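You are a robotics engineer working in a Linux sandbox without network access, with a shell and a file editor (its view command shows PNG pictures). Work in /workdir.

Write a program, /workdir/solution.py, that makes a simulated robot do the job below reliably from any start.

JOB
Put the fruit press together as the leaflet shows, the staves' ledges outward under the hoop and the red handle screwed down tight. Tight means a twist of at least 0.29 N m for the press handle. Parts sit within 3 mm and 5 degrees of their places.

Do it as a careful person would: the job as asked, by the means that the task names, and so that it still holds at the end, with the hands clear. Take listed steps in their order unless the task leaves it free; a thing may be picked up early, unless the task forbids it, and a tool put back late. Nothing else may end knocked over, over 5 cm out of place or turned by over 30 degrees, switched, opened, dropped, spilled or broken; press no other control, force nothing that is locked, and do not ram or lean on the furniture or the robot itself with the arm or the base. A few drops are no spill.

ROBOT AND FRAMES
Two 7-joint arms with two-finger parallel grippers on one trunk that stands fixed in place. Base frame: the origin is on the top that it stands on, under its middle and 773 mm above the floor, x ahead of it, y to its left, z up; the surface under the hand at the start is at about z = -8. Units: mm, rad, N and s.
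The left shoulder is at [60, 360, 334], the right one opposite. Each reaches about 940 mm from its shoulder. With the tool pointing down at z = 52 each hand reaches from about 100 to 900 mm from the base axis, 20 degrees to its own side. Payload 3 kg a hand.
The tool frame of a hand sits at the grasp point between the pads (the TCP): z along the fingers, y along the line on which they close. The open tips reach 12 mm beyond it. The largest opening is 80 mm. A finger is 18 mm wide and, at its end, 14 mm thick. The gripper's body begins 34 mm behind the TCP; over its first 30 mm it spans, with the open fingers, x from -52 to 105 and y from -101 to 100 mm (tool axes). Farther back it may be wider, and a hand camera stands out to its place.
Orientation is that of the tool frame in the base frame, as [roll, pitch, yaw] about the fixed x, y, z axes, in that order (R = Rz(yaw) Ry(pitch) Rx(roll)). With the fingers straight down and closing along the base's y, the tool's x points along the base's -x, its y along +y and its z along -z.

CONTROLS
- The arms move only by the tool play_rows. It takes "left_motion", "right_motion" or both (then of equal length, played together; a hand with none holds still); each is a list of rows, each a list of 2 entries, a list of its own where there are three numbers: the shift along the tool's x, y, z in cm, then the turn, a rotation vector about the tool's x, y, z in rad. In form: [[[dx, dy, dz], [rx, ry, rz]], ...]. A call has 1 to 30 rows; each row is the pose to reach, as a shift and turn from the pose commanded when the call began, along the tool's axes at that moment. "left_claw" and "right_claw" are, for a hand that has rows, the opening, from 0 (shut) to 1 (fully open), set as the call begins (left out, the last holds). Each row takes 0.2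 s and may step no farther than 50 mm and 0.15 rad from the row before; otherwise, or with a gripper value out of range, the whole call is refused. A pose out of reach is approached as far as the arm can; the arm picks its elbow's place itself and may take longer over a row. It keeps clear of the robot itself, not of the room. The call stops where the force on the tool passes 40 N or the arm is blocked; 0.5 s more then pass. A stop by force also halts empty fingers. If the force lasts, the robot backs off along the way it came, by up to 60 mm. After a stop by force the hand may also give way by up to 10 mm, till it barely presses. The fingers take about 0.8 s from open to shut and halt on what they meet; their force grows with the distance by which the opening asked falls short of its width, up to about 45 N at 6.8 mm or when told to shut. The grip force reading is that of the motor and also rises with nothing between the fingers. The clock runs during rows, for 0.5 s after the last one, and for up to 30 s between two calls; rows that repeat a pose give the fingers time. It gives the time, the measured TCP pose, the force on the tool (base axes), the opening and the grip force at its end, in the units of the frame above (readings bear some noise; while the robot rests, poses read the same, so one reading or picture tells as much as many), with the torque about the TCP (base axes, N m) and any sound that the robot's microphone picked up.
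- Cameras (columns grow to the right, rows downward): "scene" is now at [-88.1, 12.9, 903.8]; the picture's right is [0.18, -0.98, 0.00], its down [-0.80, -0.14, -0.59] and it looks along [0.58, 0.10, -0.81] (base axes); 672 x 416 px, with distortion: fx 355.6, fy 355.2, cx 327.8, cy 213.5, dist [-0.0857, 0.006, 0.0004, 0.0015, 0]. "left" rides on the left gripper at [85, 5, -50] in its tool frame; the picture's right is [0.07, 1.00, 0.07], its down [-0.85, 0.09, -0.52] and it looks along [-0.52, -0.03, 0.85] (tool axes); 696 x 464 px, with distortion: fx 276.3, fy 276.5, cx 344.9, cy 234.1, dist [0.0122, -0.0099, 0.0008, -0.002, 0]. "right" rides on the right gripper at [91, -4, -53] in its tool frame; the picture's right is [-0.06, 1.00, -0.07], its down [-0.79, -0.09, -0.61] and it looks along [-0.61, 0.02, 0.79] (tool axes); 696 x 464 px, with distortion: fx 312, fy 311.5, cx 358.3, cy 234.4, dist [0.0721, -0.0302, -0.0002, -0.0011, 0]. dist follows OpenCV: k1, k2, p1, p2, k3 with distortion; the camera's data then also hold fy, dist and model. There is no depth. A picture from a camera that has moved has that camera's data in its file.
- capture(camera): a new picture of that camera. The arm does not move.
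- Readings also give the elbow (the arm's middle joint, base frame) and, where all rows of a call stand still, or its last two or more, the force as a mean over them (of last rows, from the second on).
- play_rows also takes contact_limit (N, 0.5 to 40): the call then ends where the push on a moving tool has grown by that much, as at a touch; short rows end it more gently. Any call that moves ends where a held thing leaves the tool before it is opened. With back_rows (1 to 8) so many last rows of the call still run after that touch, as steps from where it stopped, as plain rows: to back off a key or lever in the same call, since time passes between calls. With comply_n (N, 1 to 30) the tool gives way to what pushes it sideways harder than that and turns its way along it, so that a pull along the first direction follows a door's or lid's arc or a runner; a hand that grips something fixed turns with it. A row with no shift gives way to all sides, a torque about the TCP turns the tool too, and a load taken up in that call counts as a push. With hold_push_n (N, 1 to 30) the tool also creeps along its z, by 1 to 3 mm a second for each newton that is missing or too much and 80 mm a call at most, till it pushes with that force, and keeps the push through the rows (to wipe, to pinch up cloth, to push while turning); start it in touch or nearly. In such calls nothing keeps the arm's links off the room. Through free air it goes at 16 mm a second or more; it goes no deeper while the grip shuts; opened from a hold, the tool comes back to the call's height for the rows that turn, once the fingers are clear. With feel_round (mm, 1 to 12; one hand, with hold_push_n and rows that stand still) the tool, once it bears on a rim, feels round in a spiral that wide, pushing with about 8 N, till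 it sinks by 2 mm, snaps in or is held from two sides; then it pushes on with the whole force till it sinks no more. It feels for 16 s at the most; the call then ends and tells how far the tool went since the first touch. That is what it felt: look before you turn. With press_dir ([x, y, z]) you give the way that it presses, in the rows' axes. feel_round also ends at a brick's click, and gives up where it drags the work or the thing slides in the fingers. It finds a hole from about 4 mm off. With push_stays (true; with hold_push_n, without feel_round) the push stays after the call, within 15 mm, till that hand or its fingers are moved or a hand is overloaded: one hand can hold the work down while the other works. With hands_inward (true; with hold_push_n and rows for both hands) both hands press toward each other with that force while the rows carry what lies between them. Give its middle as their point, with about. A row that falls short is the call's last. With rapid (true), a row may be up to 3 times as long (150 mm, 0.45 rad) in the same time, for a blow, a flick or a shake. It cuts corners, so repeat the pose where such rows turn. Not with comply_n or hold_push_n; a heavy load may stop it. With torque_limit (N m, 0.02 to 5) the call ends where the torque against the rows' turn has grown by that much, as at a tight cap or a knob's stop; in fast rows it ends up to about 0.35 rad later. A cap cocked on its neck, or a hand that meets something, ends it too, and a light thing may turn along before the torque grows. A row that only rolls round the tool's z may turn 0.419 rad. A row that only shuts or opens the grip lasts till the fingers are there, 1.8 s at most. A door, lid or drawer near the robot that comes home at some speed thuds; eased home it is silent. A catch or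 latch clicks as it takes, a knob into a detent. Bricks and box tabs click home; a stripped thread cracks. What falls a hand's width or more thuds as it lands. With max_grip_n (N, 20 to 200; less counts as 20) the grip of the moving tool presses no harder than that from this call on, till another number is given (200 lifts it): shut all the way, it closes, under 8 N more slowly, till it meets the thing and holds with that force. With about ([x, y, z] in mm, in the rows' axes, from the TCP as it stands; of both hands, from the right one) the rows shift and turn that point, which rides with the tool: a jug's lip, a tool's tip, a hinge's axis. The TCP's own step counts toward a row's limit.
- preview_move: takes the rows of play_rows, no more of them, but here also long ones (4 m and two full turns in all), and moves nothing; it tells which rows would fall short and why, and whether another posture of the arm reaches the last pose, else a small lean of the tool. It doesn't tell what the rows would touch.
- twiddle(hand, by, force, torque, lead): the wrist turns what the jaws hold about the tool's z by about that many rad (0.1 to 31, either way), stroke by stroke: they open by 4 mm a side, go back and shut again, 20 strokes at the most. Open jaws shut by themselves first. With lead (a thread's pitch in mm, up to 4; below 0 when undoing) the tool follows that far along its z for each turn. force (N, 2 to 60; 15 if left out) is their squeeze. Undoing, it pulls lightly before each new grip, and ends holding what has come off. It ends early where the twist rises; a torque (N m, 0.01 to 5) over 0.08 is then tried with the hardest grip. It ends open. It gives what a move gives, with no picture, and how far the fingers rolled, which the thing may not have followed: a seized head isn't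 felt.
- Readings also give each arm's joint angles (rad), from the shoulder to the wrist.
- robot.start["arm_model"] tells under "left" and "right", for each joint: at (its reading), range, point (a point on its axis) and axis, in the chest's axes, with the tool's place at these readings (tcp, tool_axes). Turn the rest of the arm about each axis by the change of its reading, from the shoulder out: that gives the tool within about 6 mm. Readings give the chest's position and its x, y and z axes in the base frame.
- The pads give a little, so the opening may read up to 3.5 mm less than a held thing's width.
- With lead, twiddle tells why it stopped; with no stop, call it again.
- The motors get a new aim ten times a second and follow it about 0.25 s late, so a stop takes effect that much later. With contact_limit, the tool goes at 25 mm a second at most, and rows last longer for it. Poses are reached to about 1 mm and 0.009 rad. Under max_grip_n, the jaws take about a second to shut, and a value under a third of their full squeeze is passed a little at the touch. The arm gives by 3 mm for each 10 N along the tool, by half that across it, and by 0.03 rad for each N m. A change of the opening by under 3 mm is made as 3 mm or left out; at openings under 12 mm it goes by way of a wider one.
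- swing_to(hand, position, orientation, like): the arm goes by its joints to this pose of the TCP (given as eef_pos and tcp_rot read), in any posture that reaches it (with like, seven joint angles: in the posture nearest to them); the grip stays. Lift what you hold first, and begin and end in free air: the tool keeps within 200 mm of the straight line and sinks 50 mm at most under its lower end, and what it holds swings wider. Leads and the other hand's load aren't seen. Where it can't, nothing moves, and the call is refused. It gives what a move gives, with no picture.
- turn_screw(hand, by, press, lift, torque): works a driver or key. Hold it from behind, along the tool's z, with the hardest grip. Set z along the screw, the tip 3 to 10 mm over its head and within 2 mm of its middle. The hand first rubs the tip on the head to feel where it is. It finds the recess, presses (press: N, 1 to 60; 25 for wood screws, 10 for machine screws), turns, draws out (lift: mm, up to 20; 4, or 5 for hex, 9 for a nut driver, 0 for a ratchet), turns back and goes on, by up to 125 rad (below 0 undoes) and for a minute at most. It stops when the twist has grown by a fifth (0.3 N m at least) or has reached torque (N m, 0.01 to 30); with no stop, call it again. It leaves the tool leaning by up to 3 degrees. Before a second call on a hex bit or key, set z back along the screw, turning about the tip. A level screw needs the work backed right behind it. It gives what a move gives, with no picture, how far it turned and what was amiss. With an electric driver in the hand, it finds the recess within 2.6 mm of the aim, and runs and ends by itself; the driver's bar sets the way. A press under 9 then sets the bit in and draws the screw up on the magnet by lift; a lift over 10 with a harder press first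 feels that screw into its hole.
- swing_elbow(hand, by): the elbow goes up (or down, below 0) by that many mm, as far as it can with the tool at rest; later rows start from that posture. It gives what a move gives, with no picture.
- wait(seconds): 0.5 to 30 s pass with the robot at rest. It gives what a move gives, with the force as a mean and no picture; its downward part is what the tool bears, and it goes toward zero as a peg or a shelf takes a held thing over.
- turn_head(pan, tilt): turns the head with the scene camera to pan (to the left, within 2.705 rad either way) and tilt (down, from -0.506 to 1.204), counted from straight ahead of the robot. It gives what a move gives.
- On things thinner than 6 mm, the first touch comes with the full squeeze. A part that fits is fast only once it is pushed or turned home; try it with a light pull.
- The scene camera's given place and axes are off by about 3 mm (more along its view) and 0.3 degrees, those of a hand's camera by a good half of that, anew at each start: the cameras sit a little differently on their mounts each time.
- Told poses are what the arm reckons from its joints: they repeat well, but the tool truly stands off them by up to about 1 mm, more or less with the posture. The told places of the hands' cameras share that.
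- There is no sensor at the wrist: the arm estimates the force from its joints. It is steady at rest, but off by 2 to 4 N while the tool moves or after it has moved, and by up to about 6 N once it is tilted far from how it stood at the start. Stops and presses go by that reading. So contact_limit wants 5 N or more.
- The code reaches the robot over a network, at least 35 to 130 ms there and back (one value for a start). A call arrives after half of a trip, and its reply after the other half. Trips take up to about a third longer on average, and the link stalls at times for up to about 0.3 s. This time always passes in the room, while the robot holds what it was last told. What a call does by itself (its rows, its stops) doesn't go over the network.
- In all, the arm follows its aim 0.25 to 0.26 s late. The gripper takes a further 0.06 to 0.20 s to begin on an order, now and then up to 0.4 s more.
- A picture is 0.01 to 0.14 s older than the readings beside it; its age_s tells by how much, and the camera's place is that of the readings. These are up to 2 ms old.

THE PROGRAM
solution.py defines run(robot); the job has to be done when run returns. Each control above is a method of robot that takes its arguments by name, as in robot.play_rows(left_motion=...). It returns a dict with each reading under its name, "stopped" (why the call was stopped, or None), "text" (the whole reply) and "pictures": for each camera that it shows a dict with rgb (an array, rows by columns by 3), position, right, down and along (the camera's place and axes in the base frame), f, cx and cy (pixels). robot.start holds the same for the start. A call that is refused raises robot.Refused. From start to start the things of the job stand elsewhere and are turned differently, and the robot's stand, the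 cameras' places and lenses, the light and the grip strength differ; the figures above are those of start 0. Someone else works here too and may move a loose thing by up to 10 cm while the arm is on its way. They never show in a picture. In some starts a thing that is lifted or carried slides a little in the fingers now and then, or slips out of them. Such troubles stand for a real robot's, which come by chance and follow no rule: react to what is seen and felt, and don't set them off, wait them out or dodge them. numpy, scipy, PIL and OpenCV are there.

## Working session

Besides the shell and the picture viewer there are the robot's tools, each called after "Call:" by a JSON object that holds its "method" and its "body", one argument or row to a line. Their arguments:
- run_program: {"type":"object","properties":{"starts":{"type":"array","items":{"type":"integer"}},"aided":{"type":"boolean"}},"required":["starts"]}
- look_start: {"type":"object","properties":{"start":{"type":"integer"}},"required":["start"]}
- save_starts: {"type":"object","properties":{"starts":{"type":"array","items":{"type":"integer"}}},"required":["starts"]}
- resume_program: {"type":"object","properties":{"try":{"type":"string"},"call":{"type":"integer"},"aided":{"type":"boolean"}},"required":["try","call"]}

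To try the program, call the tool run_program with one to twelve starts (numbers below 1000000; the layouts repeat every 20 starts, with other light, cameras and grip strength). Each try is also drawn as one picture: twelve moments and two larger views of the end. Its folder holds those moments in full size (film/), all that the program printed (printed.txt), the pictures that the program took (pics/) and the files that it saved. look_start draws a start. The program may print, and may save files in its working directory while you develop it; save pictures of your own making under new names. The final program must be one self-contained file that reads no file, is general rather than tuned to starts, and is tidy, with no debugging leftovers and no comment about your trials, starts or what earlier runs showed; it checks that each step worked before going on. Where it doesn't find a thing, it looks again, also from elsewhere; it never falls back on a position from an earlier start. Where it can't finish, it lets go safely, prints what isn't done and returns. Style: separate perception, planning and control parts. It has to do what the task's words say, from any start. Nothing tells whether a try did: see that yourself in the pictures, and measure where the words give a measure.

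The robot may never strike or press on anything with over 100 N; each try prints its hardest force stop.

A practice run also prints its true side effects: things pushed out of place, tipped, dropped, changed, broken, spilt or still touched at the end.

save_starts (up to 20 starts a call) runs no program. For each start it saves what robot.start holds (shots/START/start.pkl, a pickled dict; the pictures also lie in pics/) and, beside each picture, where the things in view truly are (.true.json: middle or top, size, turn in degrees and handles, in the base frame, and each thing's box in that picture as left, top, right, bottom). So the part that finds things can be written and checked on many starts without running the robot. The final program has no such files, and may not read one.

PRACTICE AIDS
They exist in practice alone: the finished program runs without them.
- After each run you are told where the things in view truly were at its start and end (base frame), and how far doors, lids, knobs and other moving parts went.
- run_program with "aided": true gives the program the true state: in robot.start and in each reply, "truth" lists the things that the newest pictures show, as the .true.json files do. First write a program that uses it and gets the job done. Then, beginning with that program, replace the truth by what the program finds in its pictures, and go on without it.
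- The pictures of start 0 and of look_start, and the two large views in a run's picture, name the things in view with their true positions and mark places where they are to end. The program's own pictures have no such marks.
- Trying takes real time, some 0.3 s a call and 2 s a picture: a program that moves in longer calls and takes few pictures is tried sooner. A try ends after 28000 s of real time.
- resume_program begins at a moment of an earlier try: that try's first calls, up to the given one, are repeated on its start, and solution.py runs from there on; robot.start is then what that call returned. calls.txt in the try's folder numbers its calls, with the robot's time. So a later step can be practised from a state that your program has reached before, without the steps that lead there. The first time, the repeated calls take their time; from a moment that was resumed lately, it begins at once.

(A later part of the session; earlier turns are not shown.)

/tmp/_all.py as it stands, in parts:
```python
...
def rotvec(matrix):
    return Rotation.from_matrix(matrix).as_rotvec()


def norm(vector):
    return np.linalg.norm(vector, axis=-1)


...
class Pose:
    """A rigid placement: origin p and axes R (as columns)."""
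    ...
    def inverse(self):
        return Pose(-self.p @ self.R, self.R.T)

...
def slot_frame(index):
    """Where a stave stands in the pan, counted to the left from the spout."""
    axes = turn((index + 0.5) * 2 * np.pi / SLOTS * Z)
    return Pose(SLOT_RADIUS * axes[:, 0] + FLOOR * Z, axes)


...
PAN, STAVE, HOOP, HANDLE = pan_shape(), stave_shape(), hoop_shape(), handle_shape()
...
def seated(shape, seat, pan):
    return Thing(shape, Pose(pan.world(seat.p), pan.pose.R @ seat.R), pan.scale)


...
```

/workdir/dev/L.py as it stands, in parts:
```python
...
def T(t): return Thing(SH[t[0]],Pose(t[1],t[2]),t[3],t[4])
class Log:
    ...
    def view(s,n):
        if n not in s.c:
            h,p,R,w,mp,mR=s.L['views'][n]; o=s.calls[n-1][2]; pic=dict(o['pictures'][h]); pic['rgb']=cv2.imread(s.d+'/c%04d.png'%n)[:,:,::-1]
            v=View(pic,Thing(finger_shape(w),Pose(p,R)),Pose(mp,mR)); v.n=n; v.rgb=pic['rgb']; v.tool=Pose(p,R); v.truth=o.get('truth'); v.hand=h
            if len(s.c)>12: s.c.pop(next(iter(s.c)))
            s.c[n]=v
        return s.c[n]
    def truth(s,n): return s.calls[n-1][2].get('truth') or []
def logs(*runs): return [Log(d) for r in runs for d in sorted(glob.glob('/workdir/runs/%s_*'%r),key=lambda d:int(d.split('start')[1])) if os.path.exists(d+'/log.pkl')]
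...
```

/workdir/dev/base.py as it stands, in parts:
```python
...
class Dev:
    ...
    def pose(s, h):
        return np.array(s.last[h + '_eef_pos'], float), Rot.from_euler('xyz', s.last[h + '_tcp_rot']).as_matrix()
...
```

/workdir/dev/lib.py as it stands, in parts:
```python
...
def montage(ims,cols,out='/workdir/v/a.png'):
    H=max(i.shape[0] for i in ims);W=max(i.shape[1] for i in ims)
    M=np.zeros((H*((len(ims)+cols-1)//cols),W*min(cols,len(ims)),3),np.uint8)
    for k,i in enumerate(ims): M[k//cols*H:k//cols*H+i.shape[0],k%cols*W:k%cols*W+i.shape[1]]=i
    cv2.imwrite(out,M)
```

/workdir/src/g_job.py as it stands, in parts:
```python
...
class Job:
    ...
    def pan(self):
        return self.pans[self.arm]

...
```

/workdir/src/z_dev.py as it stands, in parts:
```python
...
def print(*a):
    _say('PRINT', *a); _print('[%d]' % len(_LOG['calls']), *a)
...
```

View /workdir/runs/015_start5/film.png

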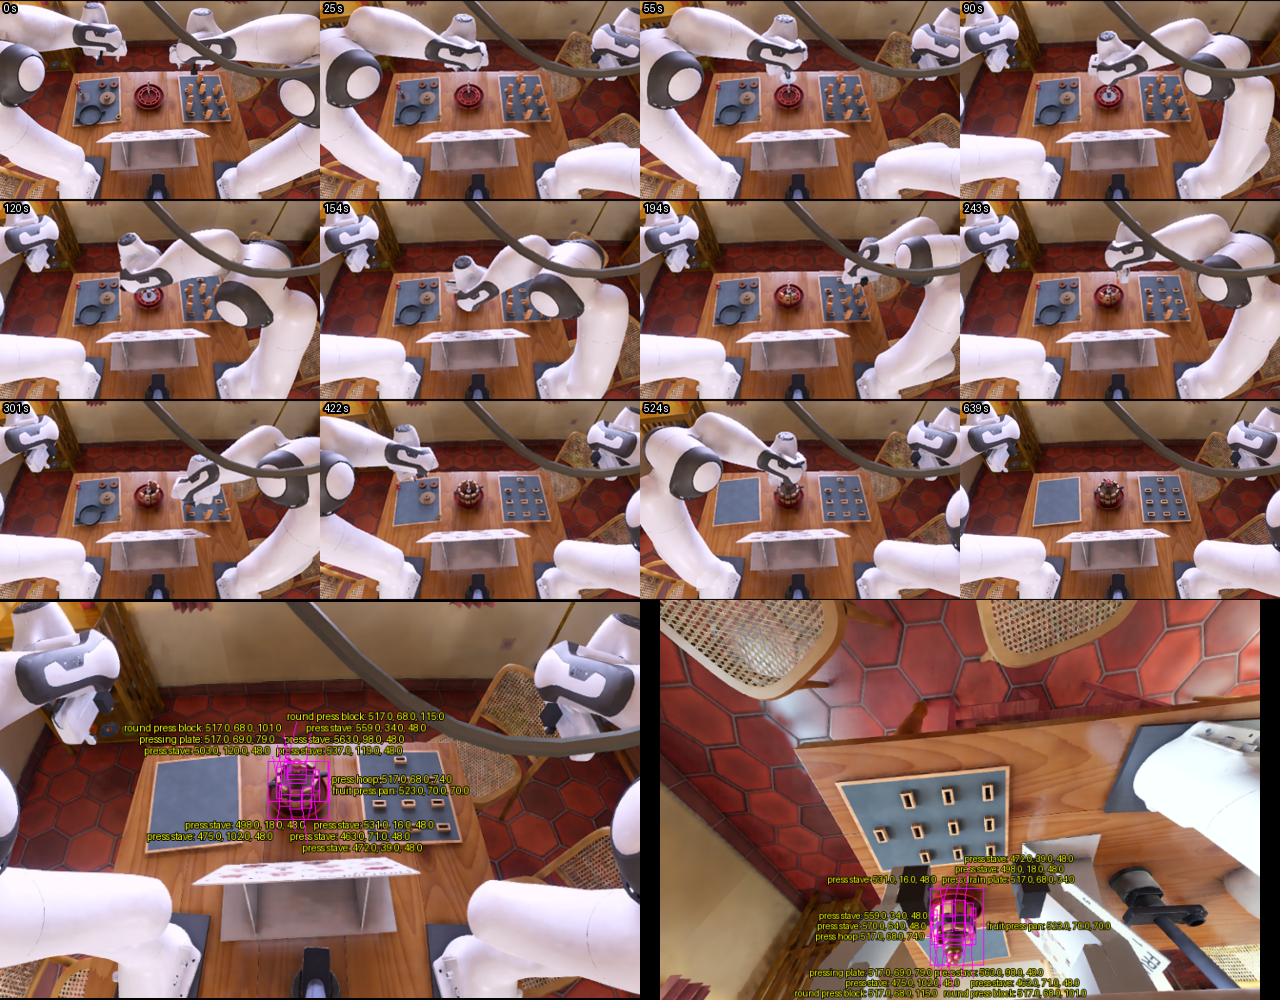

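```bash
cd /workdir/dev; cat > ins.py <<'E'
from L import *
# stave insertion attempts: predicted offset of the foot in the slot frame vs. result
for l in logs(*sys.argv[1:]):
    out=[]
    for n,(name,kw,o) in enumerate(l.calls,1):
        if name=='play_rows' and kw.get('contact_limit') and 'right_motion' in kw and o['right_finger_force']>10:
            hf=[f for f in l.fits if f[0]<n and f[1]=='fit_held'][-2:]; pf=[f for f in l.fits if f[0]<n and f[1]=='track_pan'][-1]
            h=T(hf[1][4]) if hf[1][4][4]>hf[0][4][4]+.04 else T(hf[0][4]); pan=T(pf[4]); tool=Pose(*l.L['views'][hf[0][2][0]][1:3]); ih=tool.inverse()@h.pose
            def P(o): return Pose(o['right_eef_pos'],Rotation.from_euler('xyz',o['right_tcp_rot']).as_matrix())
            prev=[c for c in l.calls[:n-1] if c[0]=='play_rows'][-1][2]
            a=P(prev)@ih; b=P(o)@ih
            k=int(np.argmin([norm((seated(STAVE,slot_frame(k),pan).pose.p-b.p)[:2]) for k in range(10)])); S=seated(STAVE,slot_frame(k),pan).pose
            A=S.inverse()@a; B=S.inverse()@b; z=B.p[2]-18*pan.scale
            out.append('%s:%d k%d %s a %5.2f %5.2f b %5.2f %5.2f z %4.1f rot %s Fz %.0f'%(l.name,n,k,'OK ' if z<-3 else '-- ',*A.p[:2],*B.p[:2],z,np.round(np.degrees(rotvec(B.R)),1).tolist(),o['right_contact_force'][2]))
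    print('\n'.join(out))
E
python3 ins.py 015 | sed 's/015_//; s/  */ /g; s/,//g'
```

```text
0:74 k3 OK a 0.93 0.10 b 0.16 0.19 z -4.7 rot [0.1 0.0 0.2] Fz 0
0:92 k4 -- a -0.06 -0.59 b -0.21 -0.35 z -2.3 rot [-0.1 0.2 -0.1] Fz 4
0:97 k4 -- a -0.00 -0.26 b -0.51 -0.70 z -2.5 rot [-0.2 0.1 -0.0] Fz 3
0:102 k4 -- a 1.40 0.70 b 0.77 0.13 z -0.3 rot [0.1 -0.5 0.3] Fz 0
0:107 k4 -- a 0.50 0.35 b -0.79 -0.07 z -2.4 rot [-0.1 0.0 0.2] Fz 5
0:112 k4 -- a 0.02 0.22 b -0.42 -0.26 z -2.1 rot [-0.0 0.1 -0.0] Fz 1
0:117 k4 -- a -0.56 -0.02 b -0.96 -0.37 z -2.4 rot [-0.2 0.1 0.2] Fz 4
0:122 k4 -- a 0.66 0.06 b -0.09 -0.38 z -2.8 rot [-0.2 0.3 -0.5] Fz 4
0:127 k4 -- a -1.19 -0.17 b -0.74 -0.48 z -2.3 rot [-0.1 -0.1 0.2] Fz 4
0:132 k4 -- a 0.08 -0.05 b -0.50 0.28 z -2.4 rot [0.1 -0.1 0.1] Fz -1
0:137 k4 -- a 0.29 0.29 b 0.33 -0.02 z -2.6 rot [0.0 0.2 -0.1] Fz 2
0:142 k4 -- a -1.78 -0.10 b -2.00 -0.50 z -0.6 rot [0.0 0.1 0.1] Fz -0
0:147 k4 -- a 0.28 -0.01 b -0.19 -0.45 z -2.8 rot [-0.2 0.1 0.3] Fz 4
0:152 k4 -- a -0.75 0.05 b -0.77 -0.56 z -1.9 rot [-0.2 -0.1 -0.0] Fz 4
1:74 k3 OK a -0.12 -0.19 b -0.27 0.08 z -4.2 rot [0.2 -0.1 0.1] Fz 0
1:92 k4 OK a -0.66 -0.07 b -0.47 -0.36 z -3.8 rot [-0.1 0.3 0.2] Fz 1
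1:110 k5 OK a -0.63 0.17 b -0.77 0.16 z -3.7 rot [0.0 0.1 0.0] Fz 1
1:127 k6 OK a -0.91 0.44 b -0.34 0.15 z -4.2 rot [-0.2 0.2 -0.0] Fz -1
1:143 k7 OK a -0.13 0.91 b -0.34 0.65 z -4.3 rot [0.0 0.2 -0.0] Fz -0
1:159 k8 OK a 0.48 0.14 b 0.29 0.18 z -3.8 rot [-0.1 -0.1 -0.1] Fz 0
1:175 k9 OK a 0.51 0.67 b 0.60 0.37 z -3.6 rot [0.2 -0.1 0.2] Fz 2
1:191 k0 -- a 0.91 -0.53 b 1.46 -0.08 z -0.3 rot [0.0 0.0 -0.2] Fz 0
1:196 k0 OK a -0.07 -0.88 b -0.53 -0.67 z -4.9 rot [-0.2 0.1 0.2] Fz -0
1:212 k1 OK a -0.43 -0.25 b -0.21 -0.17 z -3.8 rot [-0.1 -0.0 0.1] Fz 2
1:235 k2 OK a -0.25 0.52 b -0.69 0.31 z -3.1 rot [-0.0 0.3 -0.1] Fz 4
2:75 k3 OK a 0.09 0.10 b 0.07 -0.04 z -4.8 rot [0.0 -0.0 -0.1] Fz 0
2:93 k4 OK a 0.79 0.36 b 0.39 0.24 z -3.9 rot [0.1 0.0 -0.1] Fz 1
2:111 k5 OK a -0.04 -0.25 b -0.28 -0.53 z -3.2 rot [-0.1 0.1 -0.3] Fz 4
2:129 k6 -- a -1.40 0.59 b -1.40 -0.03 z -2.4 rot [-0.2 0.2 -0.0] Fz 1
2:134 k6 -- a 0.58 -0.53 b -0.74 0.04 z -2.1 rot [-0.3 -0.1 -0.2] Fz 4
2:139 k6 -- a -0.44 0.48 b -0.10 0.70 z -2.6 rot [0.2 0.2 0.3] Fz 3
2:144 k6 -- a 0.21 -0.31 b -0.03 0.40 z -2.5 rot [0.0 -0.4 0.1] Fz 3
2:149 k6 -- a -0.24 -0.15 b -1.00 -0.13 z -2.5 rot [-0.3 0.1 0.0] Fz -0
2:154 k6 -- a 0.13 -0.10 b -0.66 0.55 z -2.1 rot [0.0 0.0 -0.1] Fz 1
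2:159 k6 -- a 1.37 -0.21 b 0.39 -0.17 z -0.2 rot [0.1 0.1 -0.2] Fz 0
2:164 k6 -- a 0.26 -0.42 b 0.10 0.18 z -2.2 rot [-0.3 0.0 0.3] Fz 5
2:169 k6 -- a -0.23 -0.90 b -1.09 -0.02 z -1.9 rot [0.1 0.1 0.2] Fz 5
2:174 k6 -- a 2.06 0.45 b 1.35 0.07 z 0.3 rot [-0.3 -0.0 -0.4] Fz 1
2:179 k6 -- a -0.75 -0.21 b -1.17 0.09 z -1.4 rot [0.2 -0.1 0.3] Fz 1
2:184 k6 -- a 0.33 -0.03 b -0.32 0.25 z -2.0 rot [0.1 0.3 -0.2] Fz 1
2:189 k6 -- a -0.81 0.09 b -1.07 0.74 z -1.9 rot [0.1 0.4 0.0] Fz 1
3:74 k3 OK a 0.26 0.40 b 0.34 0.34 z -3.8 rot [0.2 -0.0 -0.0] Fz 1
3:92 k4 OK a 0.17 -0.27 b 0.24 -0.06 z -3.9 rot [-0.0 -0.0 0.1] Fz 3
3:110 k5 OK a -0.14 -0.67 b -0.31 -0.12 z -3.6 rot [-0.3 0.3 0.1] Fz 2
3:128 k6 -- a 0.12 -0.81 b -0.42 -0.30 z -2.8 rot [-0.2 0.1 0.2] Fz 4
3:134 k6 OK a 0.03 -0.34 b 0.01 0.13 z -3.1 rot [-0.1 0.1 0.2] Fz 4
3:152 k7 -- a -0.46 0.22 b -0.29 0.74 z -2.5 rot [0.2 -0.0 -0.1] Fz -0
3:157 k7 OK a 0.53 -0.31 b -0.11 0.55 z -3.1 rot [0.1 0.2 0.1] Fz 3
3:174 k8 OK a 0.17 -0.30 b 0.07 0.11 z -3.7 rot [-0.1 -0.1 -0.2] Fz 0
3:191 k9 OK a -0.20 0.37 b -0.14 0.33 z -3.6 rot [-0.0 0.3 -0.3] Fz 2
3:208 k0 OK a 0.00 -0.75 b 0.29 -0.41 z -3.9 rot [-0.1 -0.1 0.2] Fz 2
3:224 k1 OK a -0.56 -0.48 b -0.47 -0.27 z -5.0 rot [-0.3 -0.1 0.4] Fz 0
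3:240 k2 OK a -0.39 -0.33 b -0.17 -0.42 z -3.3 rot [-0.3 0.3 0.3] Fz 3
4:75 k3 OK a 0.11 0.37 b 0.15 -0.21 z -4.5 rot [-0.2 0.0 -0.3] Fz -1
4:93 k4 OK a -0.17 -0.01 b -0.57 -0.11 z -3.8 rot [-0.2 0.2 0.2] Fz -1
4:111 k5 OK a 0.13 -0.13 b -0.16 -0.09 z -3.6 rot [0.1 -0.0 -0.1] Fz -0
4:129 k6 OK a -0.46 0.28 b -0.18 -0.02 z -3.3 rot [-0.1 0.1 -0.1] Fz 2
4:146 k7 OK a -0.04 0.56 b -0.04 0.39 z -3.9 rot [0.1 0.1 0.1] Fz -0
4:162 k8 OK a -0.30 0.30 b -0.43 -0.01 z -3.7 rot [0.1 -0.0 0.2] Fz -2
4:179 k9 OK a 0.04 -0.08 b -0.10 0.19 z -3.8 rot [-0.1 0.2 -0.2] Fz -2
4:195 k0 OK a 0.20 0.35 b -0.20 0.41 z -3.5 rot [0.2 0.1 0.1] Fz -1
4:212 k1 OK a -0.54 0.45 b -0.28 -0.05 z -3.7 rot [0.2 0.3 0.2] Fz 1
4:230 k2 -- a -0.24 -0.39 b 0.08 -0.25 z -2.6 rot [0.1 -0.1 0.3] Fz 5
4:235 k2 -- a -0.00 1.18 b 0.06 0.18 z -2.8 rot [0.5 -0.1 -0.2] Fz 3
4:240 k2 -- a 0.30 0.39 b 0.27 0.14 z -2.8 rot [0.0 0.1 -0.1] Fz -1
4:245 k2 -- a -1.10 -0.24 b -0.66 -0.14 z -2.9 rot [0.1 0.2 0.2] Fz 4
4:250 k2 -- a 0.37 0.60 b -0.21 0.02 z -2.8 rot [0.1 0.1 -0.3] Fz 4
4:255 k2 -- a 0.27 -0.20 b 0.29 -0.13 z -2.6 rot [0.2 -0.2 -0.1] Fz 2
4:260 k2 OK a 0.46 0.66 b 0.43 0.04 z -3.2 rot [0.2 0.0 0.2] Fz 5
5:74 k3 OK a -0.10 -0.23 b -0.01 -0.05 z -4.2 rot [-0.0 0.2 0.2] Fz 0
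5:92 k4 OK a -0.65 -0.52 b -0.66 -0.34 z -4.3 rot [-0.1 -0.0 -0.2] Fz 1
5:110 k5 OK a -1.10 -0.43 b -0.85 -0.23 z -4.2 rot [-0.2 0.2 -0.2] Fz 3
5:128 k6 -- a -0.41 0.58 b -0.66 0.38 z -2.0 rot [-0.1 0.1 -0.0] Fz 2
5:133 k6 -- a -0.35 -0.03 b -0.97 -0.14 z -1.9 rot [-0.1 -0.1 0.0] Fz 0
5:138 k6 -- a 1.04 -0.05 b 0.78 -0.26 z -2.3 rot [-0.1 -0.2 0.0] Fz 1
5:143 k6 -- a -0.81 1.00 b -1.19 -0.29 z -1.9 rot [0.1 0.3 -0.2] Fz 6
5:148 k6 OK a 0.97 1.04 b 0.01 0.50 z -3.4 rot [-0.1 -0.2 0.1] Fz 2
5:165 k7 OK a -0.32 -0.14 b -0.34 -0.24 z -4.8 rot [-0.1 0.0 -0.0] Fz 2
5:181 k8 OK a -0.08 -0.17 b -0.07 -0.21 z -4.0 rot [-0.3 0.0 0.0] Fz 2
5:197 k9 OK a 0.08 -0.23 b -0.10 -0.32 z -4.9 rot [-0.4 0.2 0.0] Fz 3
5:213 k0 OK a 0.23 -0.61 b 0.26 -0.39 z -4.5 rot [-0.1 0.1 0.1] Fz 0
5:230 k1 OK a 0.15 -0.23 b -0.13 -0.34 z -4.3 rot [0.0 0.1 0.1] Fz 1
5:248 k2 -- a -0.62 -0.30 b 0.33 -0.06 z -2.1 rot [0.1 0.2 0.2] Fz -0
5:253 k2 OK a -0.99 -0.09 b -0.43 0.26 z -3.2 rot [0.0 0.3 -0.3] Fz 4
```

```bash
cd /workdir/dev; ./lg 015_1 244 262 170 | grep -v ' q \[.*\] $.*xx' | sed 's/ q \[[^]]*\]*//'; grep -n capture ../runs/015_start3/log.txt | tail -14 | tr '\n' ' '; grep -n capture ../runs/015_start4/log.txt | tail -4| tr '\n' ' '
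```

```text
[244] capture left
[244] fit look_closely hoop 0.77 [520.73 347.57 0.04] moved [ 0.4 -0.65 -0.7 ] tilt 0.3 yaw 111.7
[244] fit look_closely hoop 0.70 [519.96 348.35 0.75] moved [-0.77 0.79 0.72] tilt 0.2 yaw 111.4
[245] l 2 t=378 [495.0 412.4 36.2] [-3.141 0.002 1.943] F [0.6 0.1 1.1] Tz 0.09 w 27.6 0.1 
[246] l 7 {act_limit: 7} t=380 [495.2 412.1 14.8] [-3.141 0.002 1.943] F [-0.2 0.7 1.4] Tz 0.23 w 27.6 0.0 
[247] l 1 {left_claw: 0.0} t=381 [495.2 412.0 14.8] [-3.141 0.0 1.941] F [-0.4 0.9 1.3] Tz 0.18 w 11.1 41.1 
[248] l 18 t=385 [549.8 58.6 189.5] [3.138 0.002 2.0] F [1.5 1.0 -1.3] Tz 0.1 w 11.1 41.5 
[249] l 2 t=386 [549.8 59.1 189.5] [3.138 0.002 2.002] F [1.5 1.0 -1.3] Tz 0.11 w 11.1 41.2 
[250] capture left
[250] fit fit_held hoop 0.53 [578.23 -3.03 175.05] moved [ 0.09 -0.5 -0.17] tilt 0.3 yaw 114.7
[250] fit fit_held hoop 0.56 [578.81 -3.58 174.38] moved [ 0.64 -0.89 -0.81] tilt 0.5 yaw 115.0
[250] fit track_pan pan 0.76 [578.89 -3.37 -7.48] moved [0.11 0.05 0. ] tilt 0.0 yaw 24.5
[251] l 7 t=388 [550.7 59.6 111.6] [3.14 0.005 2.002] F [-0.4 0.9 -1.0] Tz 0.13 w 11.1 40.9 
[252] capture left
[252] fit fit_held hoop 0.59 [579.33 -3.45 96.75] moved [ 0.05 -0.1 -0.14] tilt 0.1 yaw 114.7
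[252] fit fit_held hoop 0.59 [579.33 -3.48 96.74] moved [ 0.06 -0.1 -0.21] tilt 0.1 yaw 114.7
[252] fit track_pan pan 0.73 [578.81 -3.22 -7.48] moved [0.11 0.03 0. ] tilt 0.0 yaw 24.3
[253] l 2 t=390 [550.4 60.5 108.1] [3.142 0.002 1.993] F [-0.6 0.8 -1.3] Tz 0.13 w 11.1 40.7 
[254] l 12 {act_limit: 6.0} t=391 [550.7 60.4 97.1] [-3.141 0.008 1.993] F [0.4 0.6 -1.7] Tz 0.32 w 11.1 40.9 row 6 (left hand): the for
[255] l 2 t=392 [550.0 60.1 112.3] [-3.141 0.007 1.991] F [0.9 0.7 -2.0] Tz -0.18 w 11.1 41.1 
[256] capture left
[256] fit fit_held hoop 0.60 [578.78 -2.99 98.05] moved [0.17 0.77 0.23] tilt 0.4 yaw 114.2
[256] fit fit_held hoop 0.62 [578.69 -3.62 96.88] moved [ 0.2 0.15 -0.49] tilt 0.7 yaw 114.6
[256] fit track_pan pan 0.74 [579.23 -3.44 -7.48] moved [ 0.09 -0.02 0. ] tilt 0.0 yaw 24.4
[257] l 2 t=394 [549.9 59.5 108.4] [-3.138 -0.002 1.993] F [1.0 0.8 -0.8] Tz 0.12 w 11.1 41.1 
[258] l 12 {act_limit: 6.0} t=396 [550.0 59.7 97.3] [-3.142 0.0 1.992] F [0.6 0.0 -1.4] Tz 0.21 w 11.1 41.2 row 6 (left hand): the force
[259] l 2 t=397 [550.3 59.9 112.0] [-3.141 0.0 1.993] F [-0.4 0.3 -0.8] Tz 0.02 w 11.1 40.9 
[260] capture left
[260] fit fit_held hoop 0.57 [578.74 -3.52 96.97] moved [ 0.04 -0.56 -0.92] tilt 0.0 yaw 114.2
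[260] fit fit_held hoop 0.59 [578.77 -3.89 96.54] moved [0.24 0.22 1.14] tilt 0.2 yaw 114.1
[260] fit track_pan pan 0.73 [579.09 -3.24 -7.48] moved [ 0.02 -0.15 0. ] tilt 0.0 yaw 24.4
[261] l 2 t=398 [550.9 59.7 108.3] [-3.138 0.0 2.0] F [-0.3 0.1 -0.4] Tz 0.12 w 11.1 41.0 
[262] l 12 {act_limit: 6.0} t=400 [550.9 60.2 95.0] [-3.138 -0.002 2.0] F [0.2 0.5 -0.6] Tz 0.15 w 11.1 40.5 row 7 (left hand): the forc
387:[243] capture right 396:[249] capture left 403:[253] capture left 408:[258] capture left 411:[261] capture left 424:[264] capture left 432:[270] capture left 437:[272] capture left 444:[276] capture left 451:[280] capture left 458:[284] capture left 465:[288] capture left 472:[292] capture left 479:[295] capture left 419:[263] capture right 429:[270] capture left 437:[276] capture left 441:[277] capture left 
```

```bash
cd /workdir/dev; python3 L.py 1 2 015_1:252 015_3:272 015_3:249 015_4:276; grep -A3 '^\[249\]\|^\[25[0-3]\]' ../runs/015_start3/log.txt | cut -c1-150 | head -8
```

```text
[249] capture left
[249] fit look_closely hoop 0.55 [376.44 404.31  -2.62] moved [ 0.16 -0.11 -0.23] tilt 5.0 yaw 86.7
[249] fit look_closely hoop 0.53 [376.27 405.65  -1.7 ] moved [-0.17  1.35  0.92] tilt 4.6 yaw 86.7
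[250]    play_ l 2 {} t=385 [377.0, 475.7, 33.5] [3.058, -0.009, 1.513] F [0.0, 0.5, 3.5] Tz 0.15 w 27.7 0.1 q [-0.1, 0.3, -0.0, 2.8, 1.3, 0.0, -3.0] 
[251]    play_ l 7 {'act_limit': 7} t=387 [378.7, 475.7, 12.2] [3.058, -0.009, 1.513] F [1.0, 0.5, 1.9] Tz 0.03 w 27.7 0.0 q [-0.2, 0.4, 0.1, 2.7, 1.6
[252]    play_ l 1 {'left_claw': 0.0} t=388 [378.6, 475.7, 12.2] [3.058, -0.009, 1.513] F [1.0, 0.5, 1.9] Tz 0.03 w 0.0 27.0 q [-0.2, 0.4, 0.1, 2.7, 1
[252] PRINT hoop: the fingers shut to 0 mm, not to 11 mm
[253] capture left
```

View /workdir/v/a.png

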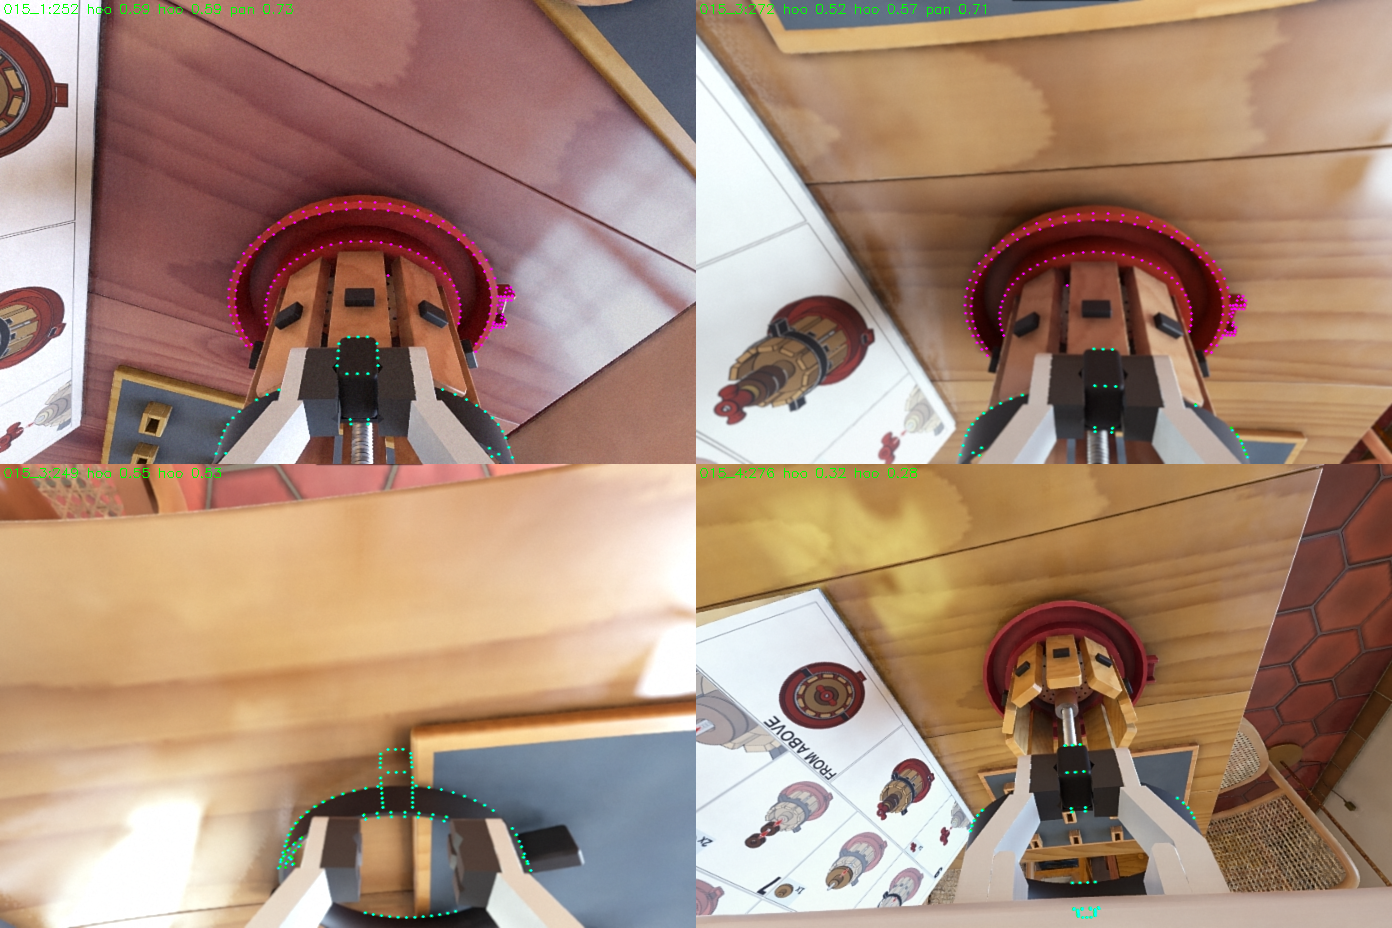

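```bash
cd /workdir/dev; grep capture ../runs/015_start1/log.txt | tail -12 | tr '\n' ' '; grep capture ../runs/015_start5/log.txt | tail -32 | tr '\n' ' '; for r in 1 3 5; do ./lg 015_$r 250 300 150| grep 'act_limit: 6' | grep ' l ' | head -6| sed 's/ q \[[^]]*\]*//'; done; python3 L.py 1 2 015_1:275::raw 015_3:258,261,295::raw
```

```text
[231] capture right [233] capture right [238] capture right [244] capture left [250] capture left [252] capture left [256] capture left [260] capture left [264] capture left [268] capture left [272] capture left [275] capture left [216] capture right [219] capture right [226] capture right [228] capture right [233] capture right [236] capture right [244] capture right [246] capture right [251] capture right [257] capture right [264] capture left [270] capture left [272] capture left [276] capture left [280] capture left [284] capture left [289] capture left [292] capture left [298] capture left [303] capture left [306] capture left [312] capture left [317] capture left [320] capture left [326] capture left [331] capture left [334] capture left [340] capture left [345] capture left [348] capture left [355] capture left [441] capture left [254] l 12 {act_limit: 6.0} t=391 [550.7 60.4 97.1] [-3.141 0.008 1.993] F [0.4 0.6 -1.7] Tz 0.32 w 11.1 40.9 row 6 
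[258] l 12 {act_limit: 6.0} t=396 [550.0 59.7 97.3] [-3.142 0.0 1.992] F [0.6 0.0 -1.4] Tz 0.21 w 11.1 41.2 row 6 (l
[262] l 12 {act_limit: 6.0} t=400 [550.9 60.2 95.0] [-3.138 -0.002 2.0] F [0.2 0.5 -0.6] Tz 0.15 w 11.1 40.5 row 7 (
[266] l 12 {act_limit: 6.0} t=404 [550.5 59.8 95.5] [3.131 0.01 1.992] F [1.7 0.6 -1.0] Tz 0.32 w 11.1 40.4 row 7 (l
[270] l 12 {act_limit: 6.0} t=409 [550.2 61.2 96.6] [-3.142 0.018 1.992] F [0.2 -0.1 -0.6] Tz 0.05 w 11.1 41.1 row 7
[274] l 12 {act_limit: 6.0} t=413 [550.5 59.9 97.8] [3.136 -0.005 1.995] F [0.4 1.7 0.1] Tz 0.16 w 11.1 41.1 row 6 (
[274] l 12 {act_limit: 6.0} t=427 [508.1 130.6 93.5] [-3.131 0.018 1.499] F [1.7 -0.7 1.3] Tz 0.04 w 11.0 33.9 row 6
[278] l 12 {act_limit: 6.0} t=431 [509.6 129.3 93.8] [-3.133 0.01 1.485] F [0.6 -0.7 1.5] Tz -0.07 w 11.0 33.4 row 6
[282] l 12 {act_limit: 6.0} t=435 [509.0 129.5 91.7] [-3.128 0.01 1.492] F [-0.1 0.8 2.9] Tz 0.08 w 11.0 34.0 row 7 
[286] l 12 {act_limit: 6.0} t=440 [507.9 130.3 93.8] [-3.133 0.002 1.51] F [-1.1 0.6 1.3] Tz -0.09 w 11.0 33.9 row 7
[290] l 12 {act_limit: 6.0} t=444 [507.0 131.4 92.9] [-3.12 -0.005 1.508] F [-0.3 0.3 1.2] Tz 0.05 w 11.0 34.6 row 7
[294] l 12 {act_limit: 6.0} t=448 [508.2 129.0 94.3] [-3.131 -0.012 1.499] F [0.7 -1.5 1.0] Tz 0.06 w 11.0 34.1 row 
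[274] l 13 {act_limit: 6.0} t=401 [499.4 141.6 97.3] [-3.12 0.011 1.815] F [-0.3 0.4 -0.6] Tz -0.05 w 11.6 34.9 row 7
[278] l 13 {act_limit: 6.0} t=405 [497.9 140.6 97.0] [-3.128 0.012 1.824] F [-0.3 2.1 -1.0] Tz 0.06 w 11.6 35.2 row 
[282] l 13 {act_limit: 6.0} t=410 [499.2 141.2 95.0] [-3.103 0.009 1.822] F [-0.1 0.6 -1.0] Tz 0.0 w 11.6 35.3 row 8 
[286] l 13 {act_limit: 6.0} t=415 [496.8 141.0 78.8] [-3.119 0.014 1.836] F [1.6 0.6 5.0] Tz 0.31 w 11.6 34.8 
[300] l 16 {act_limit: 6} t=438 [517.7 68.3 117.9] [-3.129 0.012 0.599] F [-0.2 -0.2 1.1] Tz 0.13 w 35.2 35.5 
```

View /workdir/v/a.png

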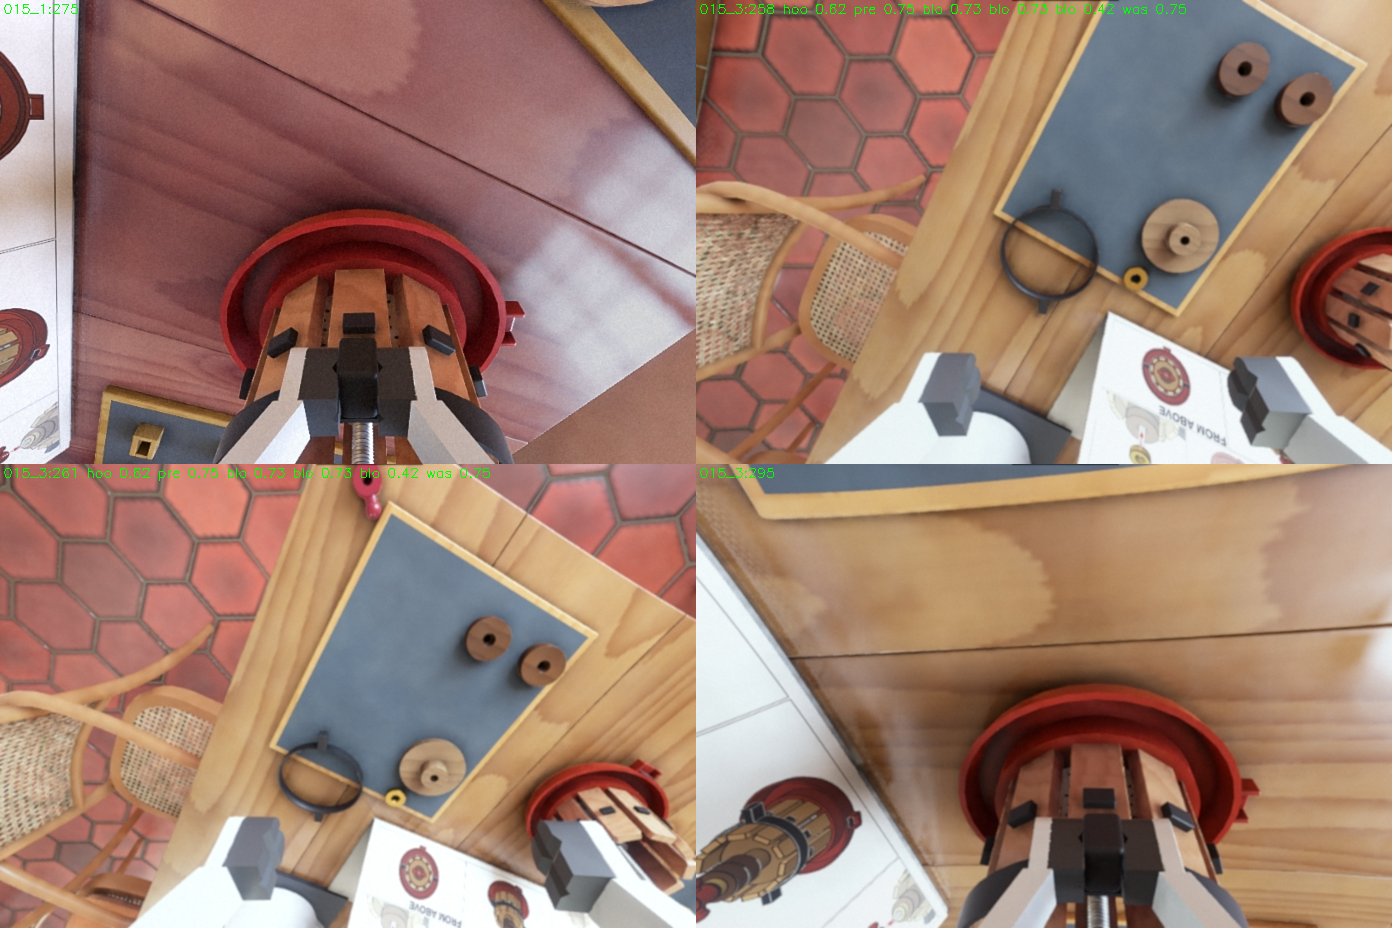

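```bash
cd /workdir/dev; python3 - <<'E'
from L import *
ims=[]
for r,n,c in (('015_1',244,(190,264,510,464)),('015_4',270,(190,264,510,464)),('015_5',289,(190,210,510,410)),('015_5',303,(190,150,510,350))):
    im=Log(r).view(n).rgb[c[1]:c[3],c[0]:c[2],::-1]
    im=(255*(im/255.)**0.55).astype(np.uint8)
    ims.append(cv2.resize(im,None,fx=2.2,fy=2.2,interpolation=cv2.INTER_CUBIC))
montage(ims,2)
E
```

```text
(no output)
```

View /workdir/v/a.png

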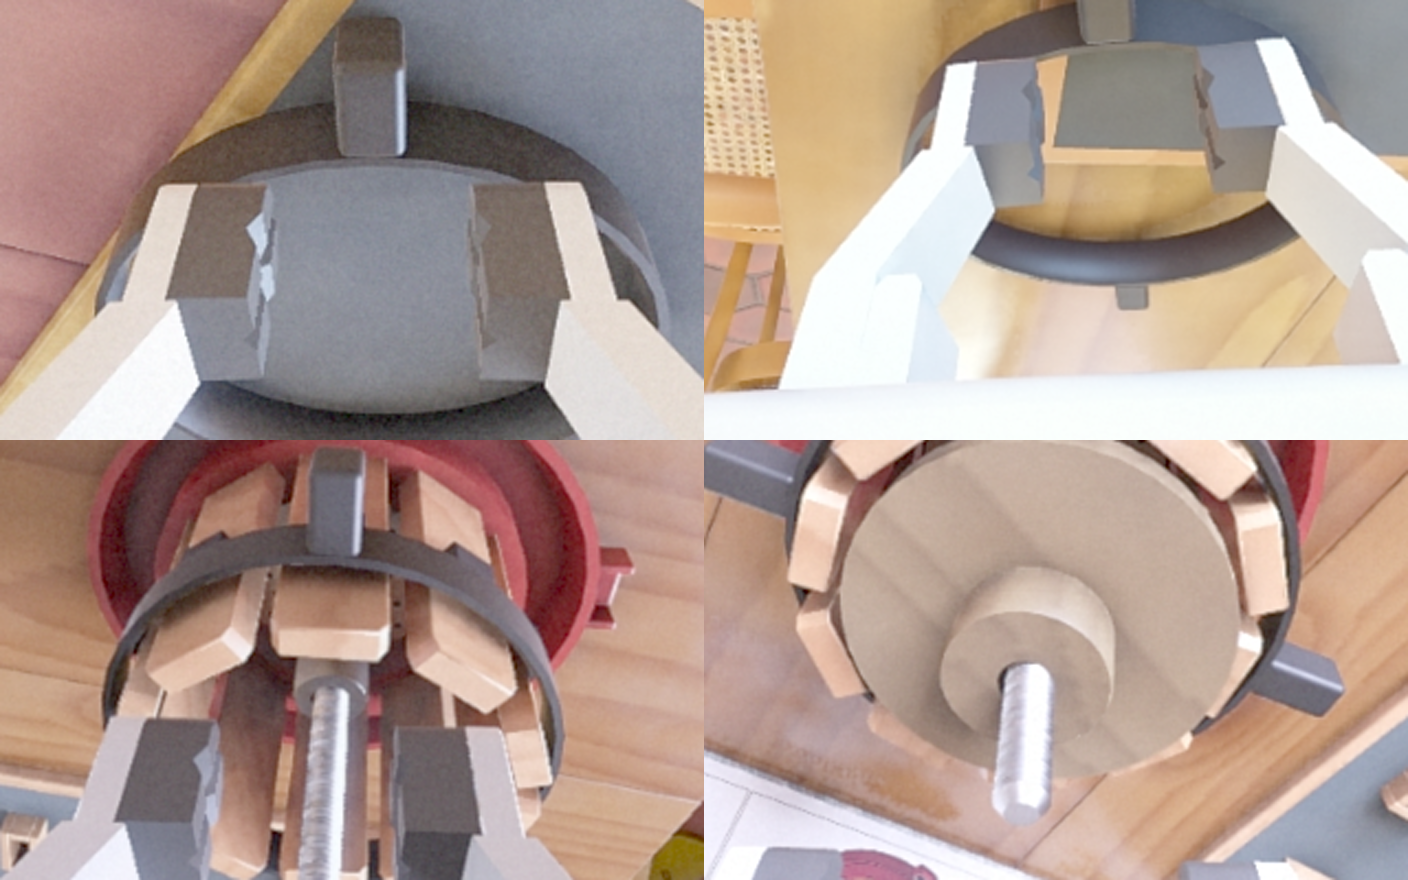

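```bash
cd /workdir/dev; python3 - <<'E'
from L import *
for r,a,b in (('015_1',251,276),('015_5',271,290)):
    l=Log(r)
    for n in range(a,b):
        name,kw,o=l.calls[n-1]
        if name=='play_rows': print(n,o['left_eef_pos'][2],o['left_contact_force'],o['left_torque'],(o['stopped'] or '')[28:200 if n==254 else 100])
    for n in (252,256,260,264,268,272,275) if r=='015_1' else (272,276,280,284,289):
        t=l.truth(n); 
        if n in(252,): print([x for x in t if 'hoop' in x['name']],[x for x in t if 'stave' in x['name']][0])
        print(n,[ (x['middle'],x['size']) for x in t if 'hoop' in x['name']],[x['middle'][2] for x in t if 'stave' in x['name']])
E
```

```text
251 111.6 [-0.4, 0.9, -1.0] [-0.14, 0.13, 0.13] 
253 108.1 [-0.6, 0.8, -1.3] [0.0, -0.24, 0.13] 
254 97.1 [0.4, 0.6, -1.7] [0.0, -0.13, 0.32] : the force on the tool changed by as much as was asked; the commanded pose now lies on the row's line, as far along as the tool got
255 112.3 [0.9, 0.7, -2.0] [-0.02, 0.15, -0.18] 
257 108.4 [1.0, 0.8, -0.8] [-0.13, 0.05, 0.12] 
258 97.3 [0.6, 0.0, -1.4] [0.16, 0.15, 0.21] : the force on the tool changed by as much as was asked; the commanded p
259 112.0 [-0.4, 0.3, -0.8] [0.05, -0.14, 0.02] 
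261 108.3 [-0.3, 0.1, -0.4] [0.1, -0.1, 0.12] 
262 95.0 [0.2, 0.5, -0.6] [0.07, 0.0, 0.15] : the force on the tool changed by as much as was asked; the commanded p
263 112.9 [0.3, 0.9, -1.6] [-0.11, 0.07, -0.02] 
265 109.2 [0.7, 0.6, -1.0] [0.03, 0.16, 0.02] 
266 95.5 [1.7, 0.6, -1.0] [-0.13, 0.14, 0.32] : the force on the tool changed by as much as was asked; the commanded p
267 112.9 [0.4, 0.7, -1.1] [-0.03, 0.09, -0.05] 
269 109.0 [0.1, 0.4, -0.2] [0.03, 0.1, 0.13] 
270 96.6 [0.2, -0.1, -0.6] [-0.19, -0.19, 0.05] : the force on the tool changed by as much as was asked; the commanded p
271 112.1 [0.5, -0.4, -1.3] [0.22, -0.11, 0.03] 
273 108.0 [0.4, -0.1, -0.3] [0.19, 0.09, 0.21] 
274 97.8 [0.4, 1.7, 0.1] [-0.17, 0.02, 0.16] : the force on the tool changed by as much as was asked; the commanded p
[{'name': 'press hoop', 'centre': [580.0, -4.0, 105.0], 'size': [160.0, 119.0, 13.0], 'yaw': 115.0, 'tilt': 0, 'foot_top_z': [98.0, 112.0]}] {'name': 'press stave', 'centre': [557.0, 44.0, 48.0], 'size': [25.0, 13.0, 86.0], 'yaw': -155.0, 'tilt': 0, 'foot_top_z': [6.0, 91.0]}Traceback (most recent call last):
  File "<stdin>", line 10, in <module>
KeyError: 'middle'
```

```bash
cd /workdir/dev; python3 - <<'E'
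from L import *
for r,ns in (('015_1',(250,252,256,260,264,268,272,275)),('015_3',(272,276,280,284,288,292,295)),('015_5',(272,276,280,284,289,303,317))):
    l=Log(r)
    for n in ns:
        t=l.truth(n); 
        print(n,[ (x['centre'][:2],x['tilt'],x['foot_top_z']) for x in t if 'hoop' in x['name'] or ('pressing' in x['name'] and n>300)],[(int(x['foot_top_z'][1]),x['tilt']) for x in t if 'stave' in x['name']])
    print([x for x in t if 'pan' in x['name']], [f[4][3] for f in l.fits][-1])
E
```

```text
250 [([579.0, -4.0], 0, [175.0, 189.0])] [(91, 0), (91, 0), (91, 0), (91, 0), (91, 0), (91, 0), (91, 0), (91, 0), (91, 0), (91, 0)]
252 [([580.0, -4.0], 0, [98.0, 112.0])] [(91, 0), (91, 0), (91, 0), (91, 0), (91, 0), (91, 0), (91, 0), (91, 0), (91, 0), (91, 0)]
256 [([579.0, -3.0], 0, [98.0, 113.0])] [(107, 0), (91, 0), (91, 0), (91, 0), (91, 0), (91, 0), (91, 0), (91, 0), (91, 0), (91, 0)]
260 [([579.0, -4.0], 0, [98.0, 112.0])] [(108, 0), (91, 0), (91, 0), (91, 0), (91, 0), (91, 0), (91, 0), (91, 0), (91, 0), (91, 0)]
264 [([579.0, -3.0], 0, [98.0, 112.0])] [(91, 0), (91, 0), (91, 0), (91, 0), (91, 0), (91, 0), (91, 0), (91, 0), (91, 0), (91, 0)]
268 [([578.0, -2.0], 0, [99.0, 113.0])] [(92, 1), (91, 0), (91, 0), (91, 0), (91, 0), (91, 0), (91, 0), (91, 0), (91, 0), (91, 0)]
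272 [([579.0, -3.0], 1, [97.0, 112.0])] [(91, 0), (91, 0), (91, 0), (91, 0), (91, 0), (91, 0), (91, 0), (91, 0), (91, 0), (91, 0)]
275 [([579.0, -4.0], 0, [83.0, 98.0])] [(91, 0), (91, 0), (91, 0), (91, 0), (91, 0), (91, 0), (91, 0), (91, 0), (91, 0), (91, 0)]
[{'name': 'fruit press pan', 'centre': [584.0, -1.0, 70.0], 'size': [167.0, 179.0, 153.0], 'yaw': 115.0, 'tilt': 0, 'foot_top_z': [-7.0, 146.0]}] 0.9479578002069743
272 [([504.0, 61.0], 0, [97.0, 112.0])] [(90, 0), (90, 0), (90, 0), (90, 0), (90, 0), (90, 0), (90, 0), (90, 0), (90, 0), (90, 0)]
276 [([503.0, 60.0], 1, [97.0, 111.0])] [(90, 0), (90, 0), (90, 0), (90, 0), (90, 0), (90, 0), (90, 0), (90, 0), (90, 0), (90, 0)]
280 [([503.0, 61.0], 0, [98.0, 113.0])] [(90, 0), (90, 0), (90, 0), (90, 0), (90, 0), (90, 0), (90, 0), (90, 0), (90, 0), (90, 0)]
284 [([503.0, 61.0], 1, [97.0, 112.0])] [(90, 0), (90, 0), (90, 0), (90, 0), (90, 0), (90, 0), (90, 0), (90, 0), (90, 0), (90, 0)]
288 [([504.0, 61.0], 1, [95.0, 112.0])] [(90, 0), (90, 0), (90, 0), (90, 0), (90, 0), (90, 0), (90, 0), (90, 0), (90, 0), (90, 0)]
292 [([504.0, 61.0], 1, [97.0, 113.0])] [(90, 0), (90, 0), (90, 0), (90, 0), (90, 0), (90, 0), (90, 0), (90, 0), (90, 0), (90, 0)]
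295 [([503.0, 59.0], 0, [82.0, 97.0])] [(90, 0), (90, 0), (90, 0), (90, 0), (90, 0), (90, 0), (90, 0), (90, 0), (90, 0), (90, 0)]
[{'name': 'fruit press pan', 'centre': [509.0, 59.0, 69.0], 'size': [167.0, 178.0, 152.0], 'yaw': 86.0, 'tilt': 0, 'foot_top_z': [-8.0, 145.0]}] 0.9406486870615091
272 [([518.0, 68.0], 1, [99.0, 117.0])] [(92, 0), (92, 0), (92, 0), (92, 0), (92, 0), (92, 0), (92, 0), (92, 0), (92, 0), (92, 0)]
276 [([516.0, 68.0], 1, [100.0, 117.0])] [(92, 0), (92, 0), (92, 0), (92, 0), (92, 0), (92, 0), (92, 0), (92, 0), (92, 0), (92, 0)]
280 [([516.0, 69.0], 2, [98.0, 117.0])] [(92, 0), (92, 0), (92, 0), (92, 0), (92, 0), (92, 0), (92, 0), (92, 0), (92, 0), (92, 0)]
284 [([516.0, 69.0], 1, [99.0, 117.0])] [(92, 0), (92, 0), (92, 0), (92, 0), (92, 0), (92, 0), (92, 0), (92, 0), (92, 0), (92, 0)]
289 [([517.0, 69.0], 5, [59.0, 90.0])] [(92, 0), (92, 0), (92, 0), (93, 3), (92, 0), (93, 1), (92, 1), (92, 0), (92, 0), (92, 0)]
303 [([517.0, 68.0], 5, [59.0, 90.0]), ([517.0, 68.0], 5, [82.0, 121.0])] [(92, 0), (92, 0), (92, 0), (93, 2), (92, 0), (92, 0), (92, 0), (92, 0), (92, 0), (92, 0)]
317 [([517.0, 69.0], 5, [59.0, 90.0]), ([517.0, 69.0], 0, [65.0, 94.0])] [(92, 0), (92, 0), (92, 0), (93, 3), (92, 0), (92, 0), (92, 0), (92, 0), (92, 0), (92, 0)]
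[{'name': 'fruit press pan', 'centre': [523.0, 70.0, 70.0], 'size': [175.0, 187.0, 160.0], 'yaw': 105.0, 'tilt': 0, 'foot_top_z': [-10.0, 150.0]}] 0.9910916682515273
```

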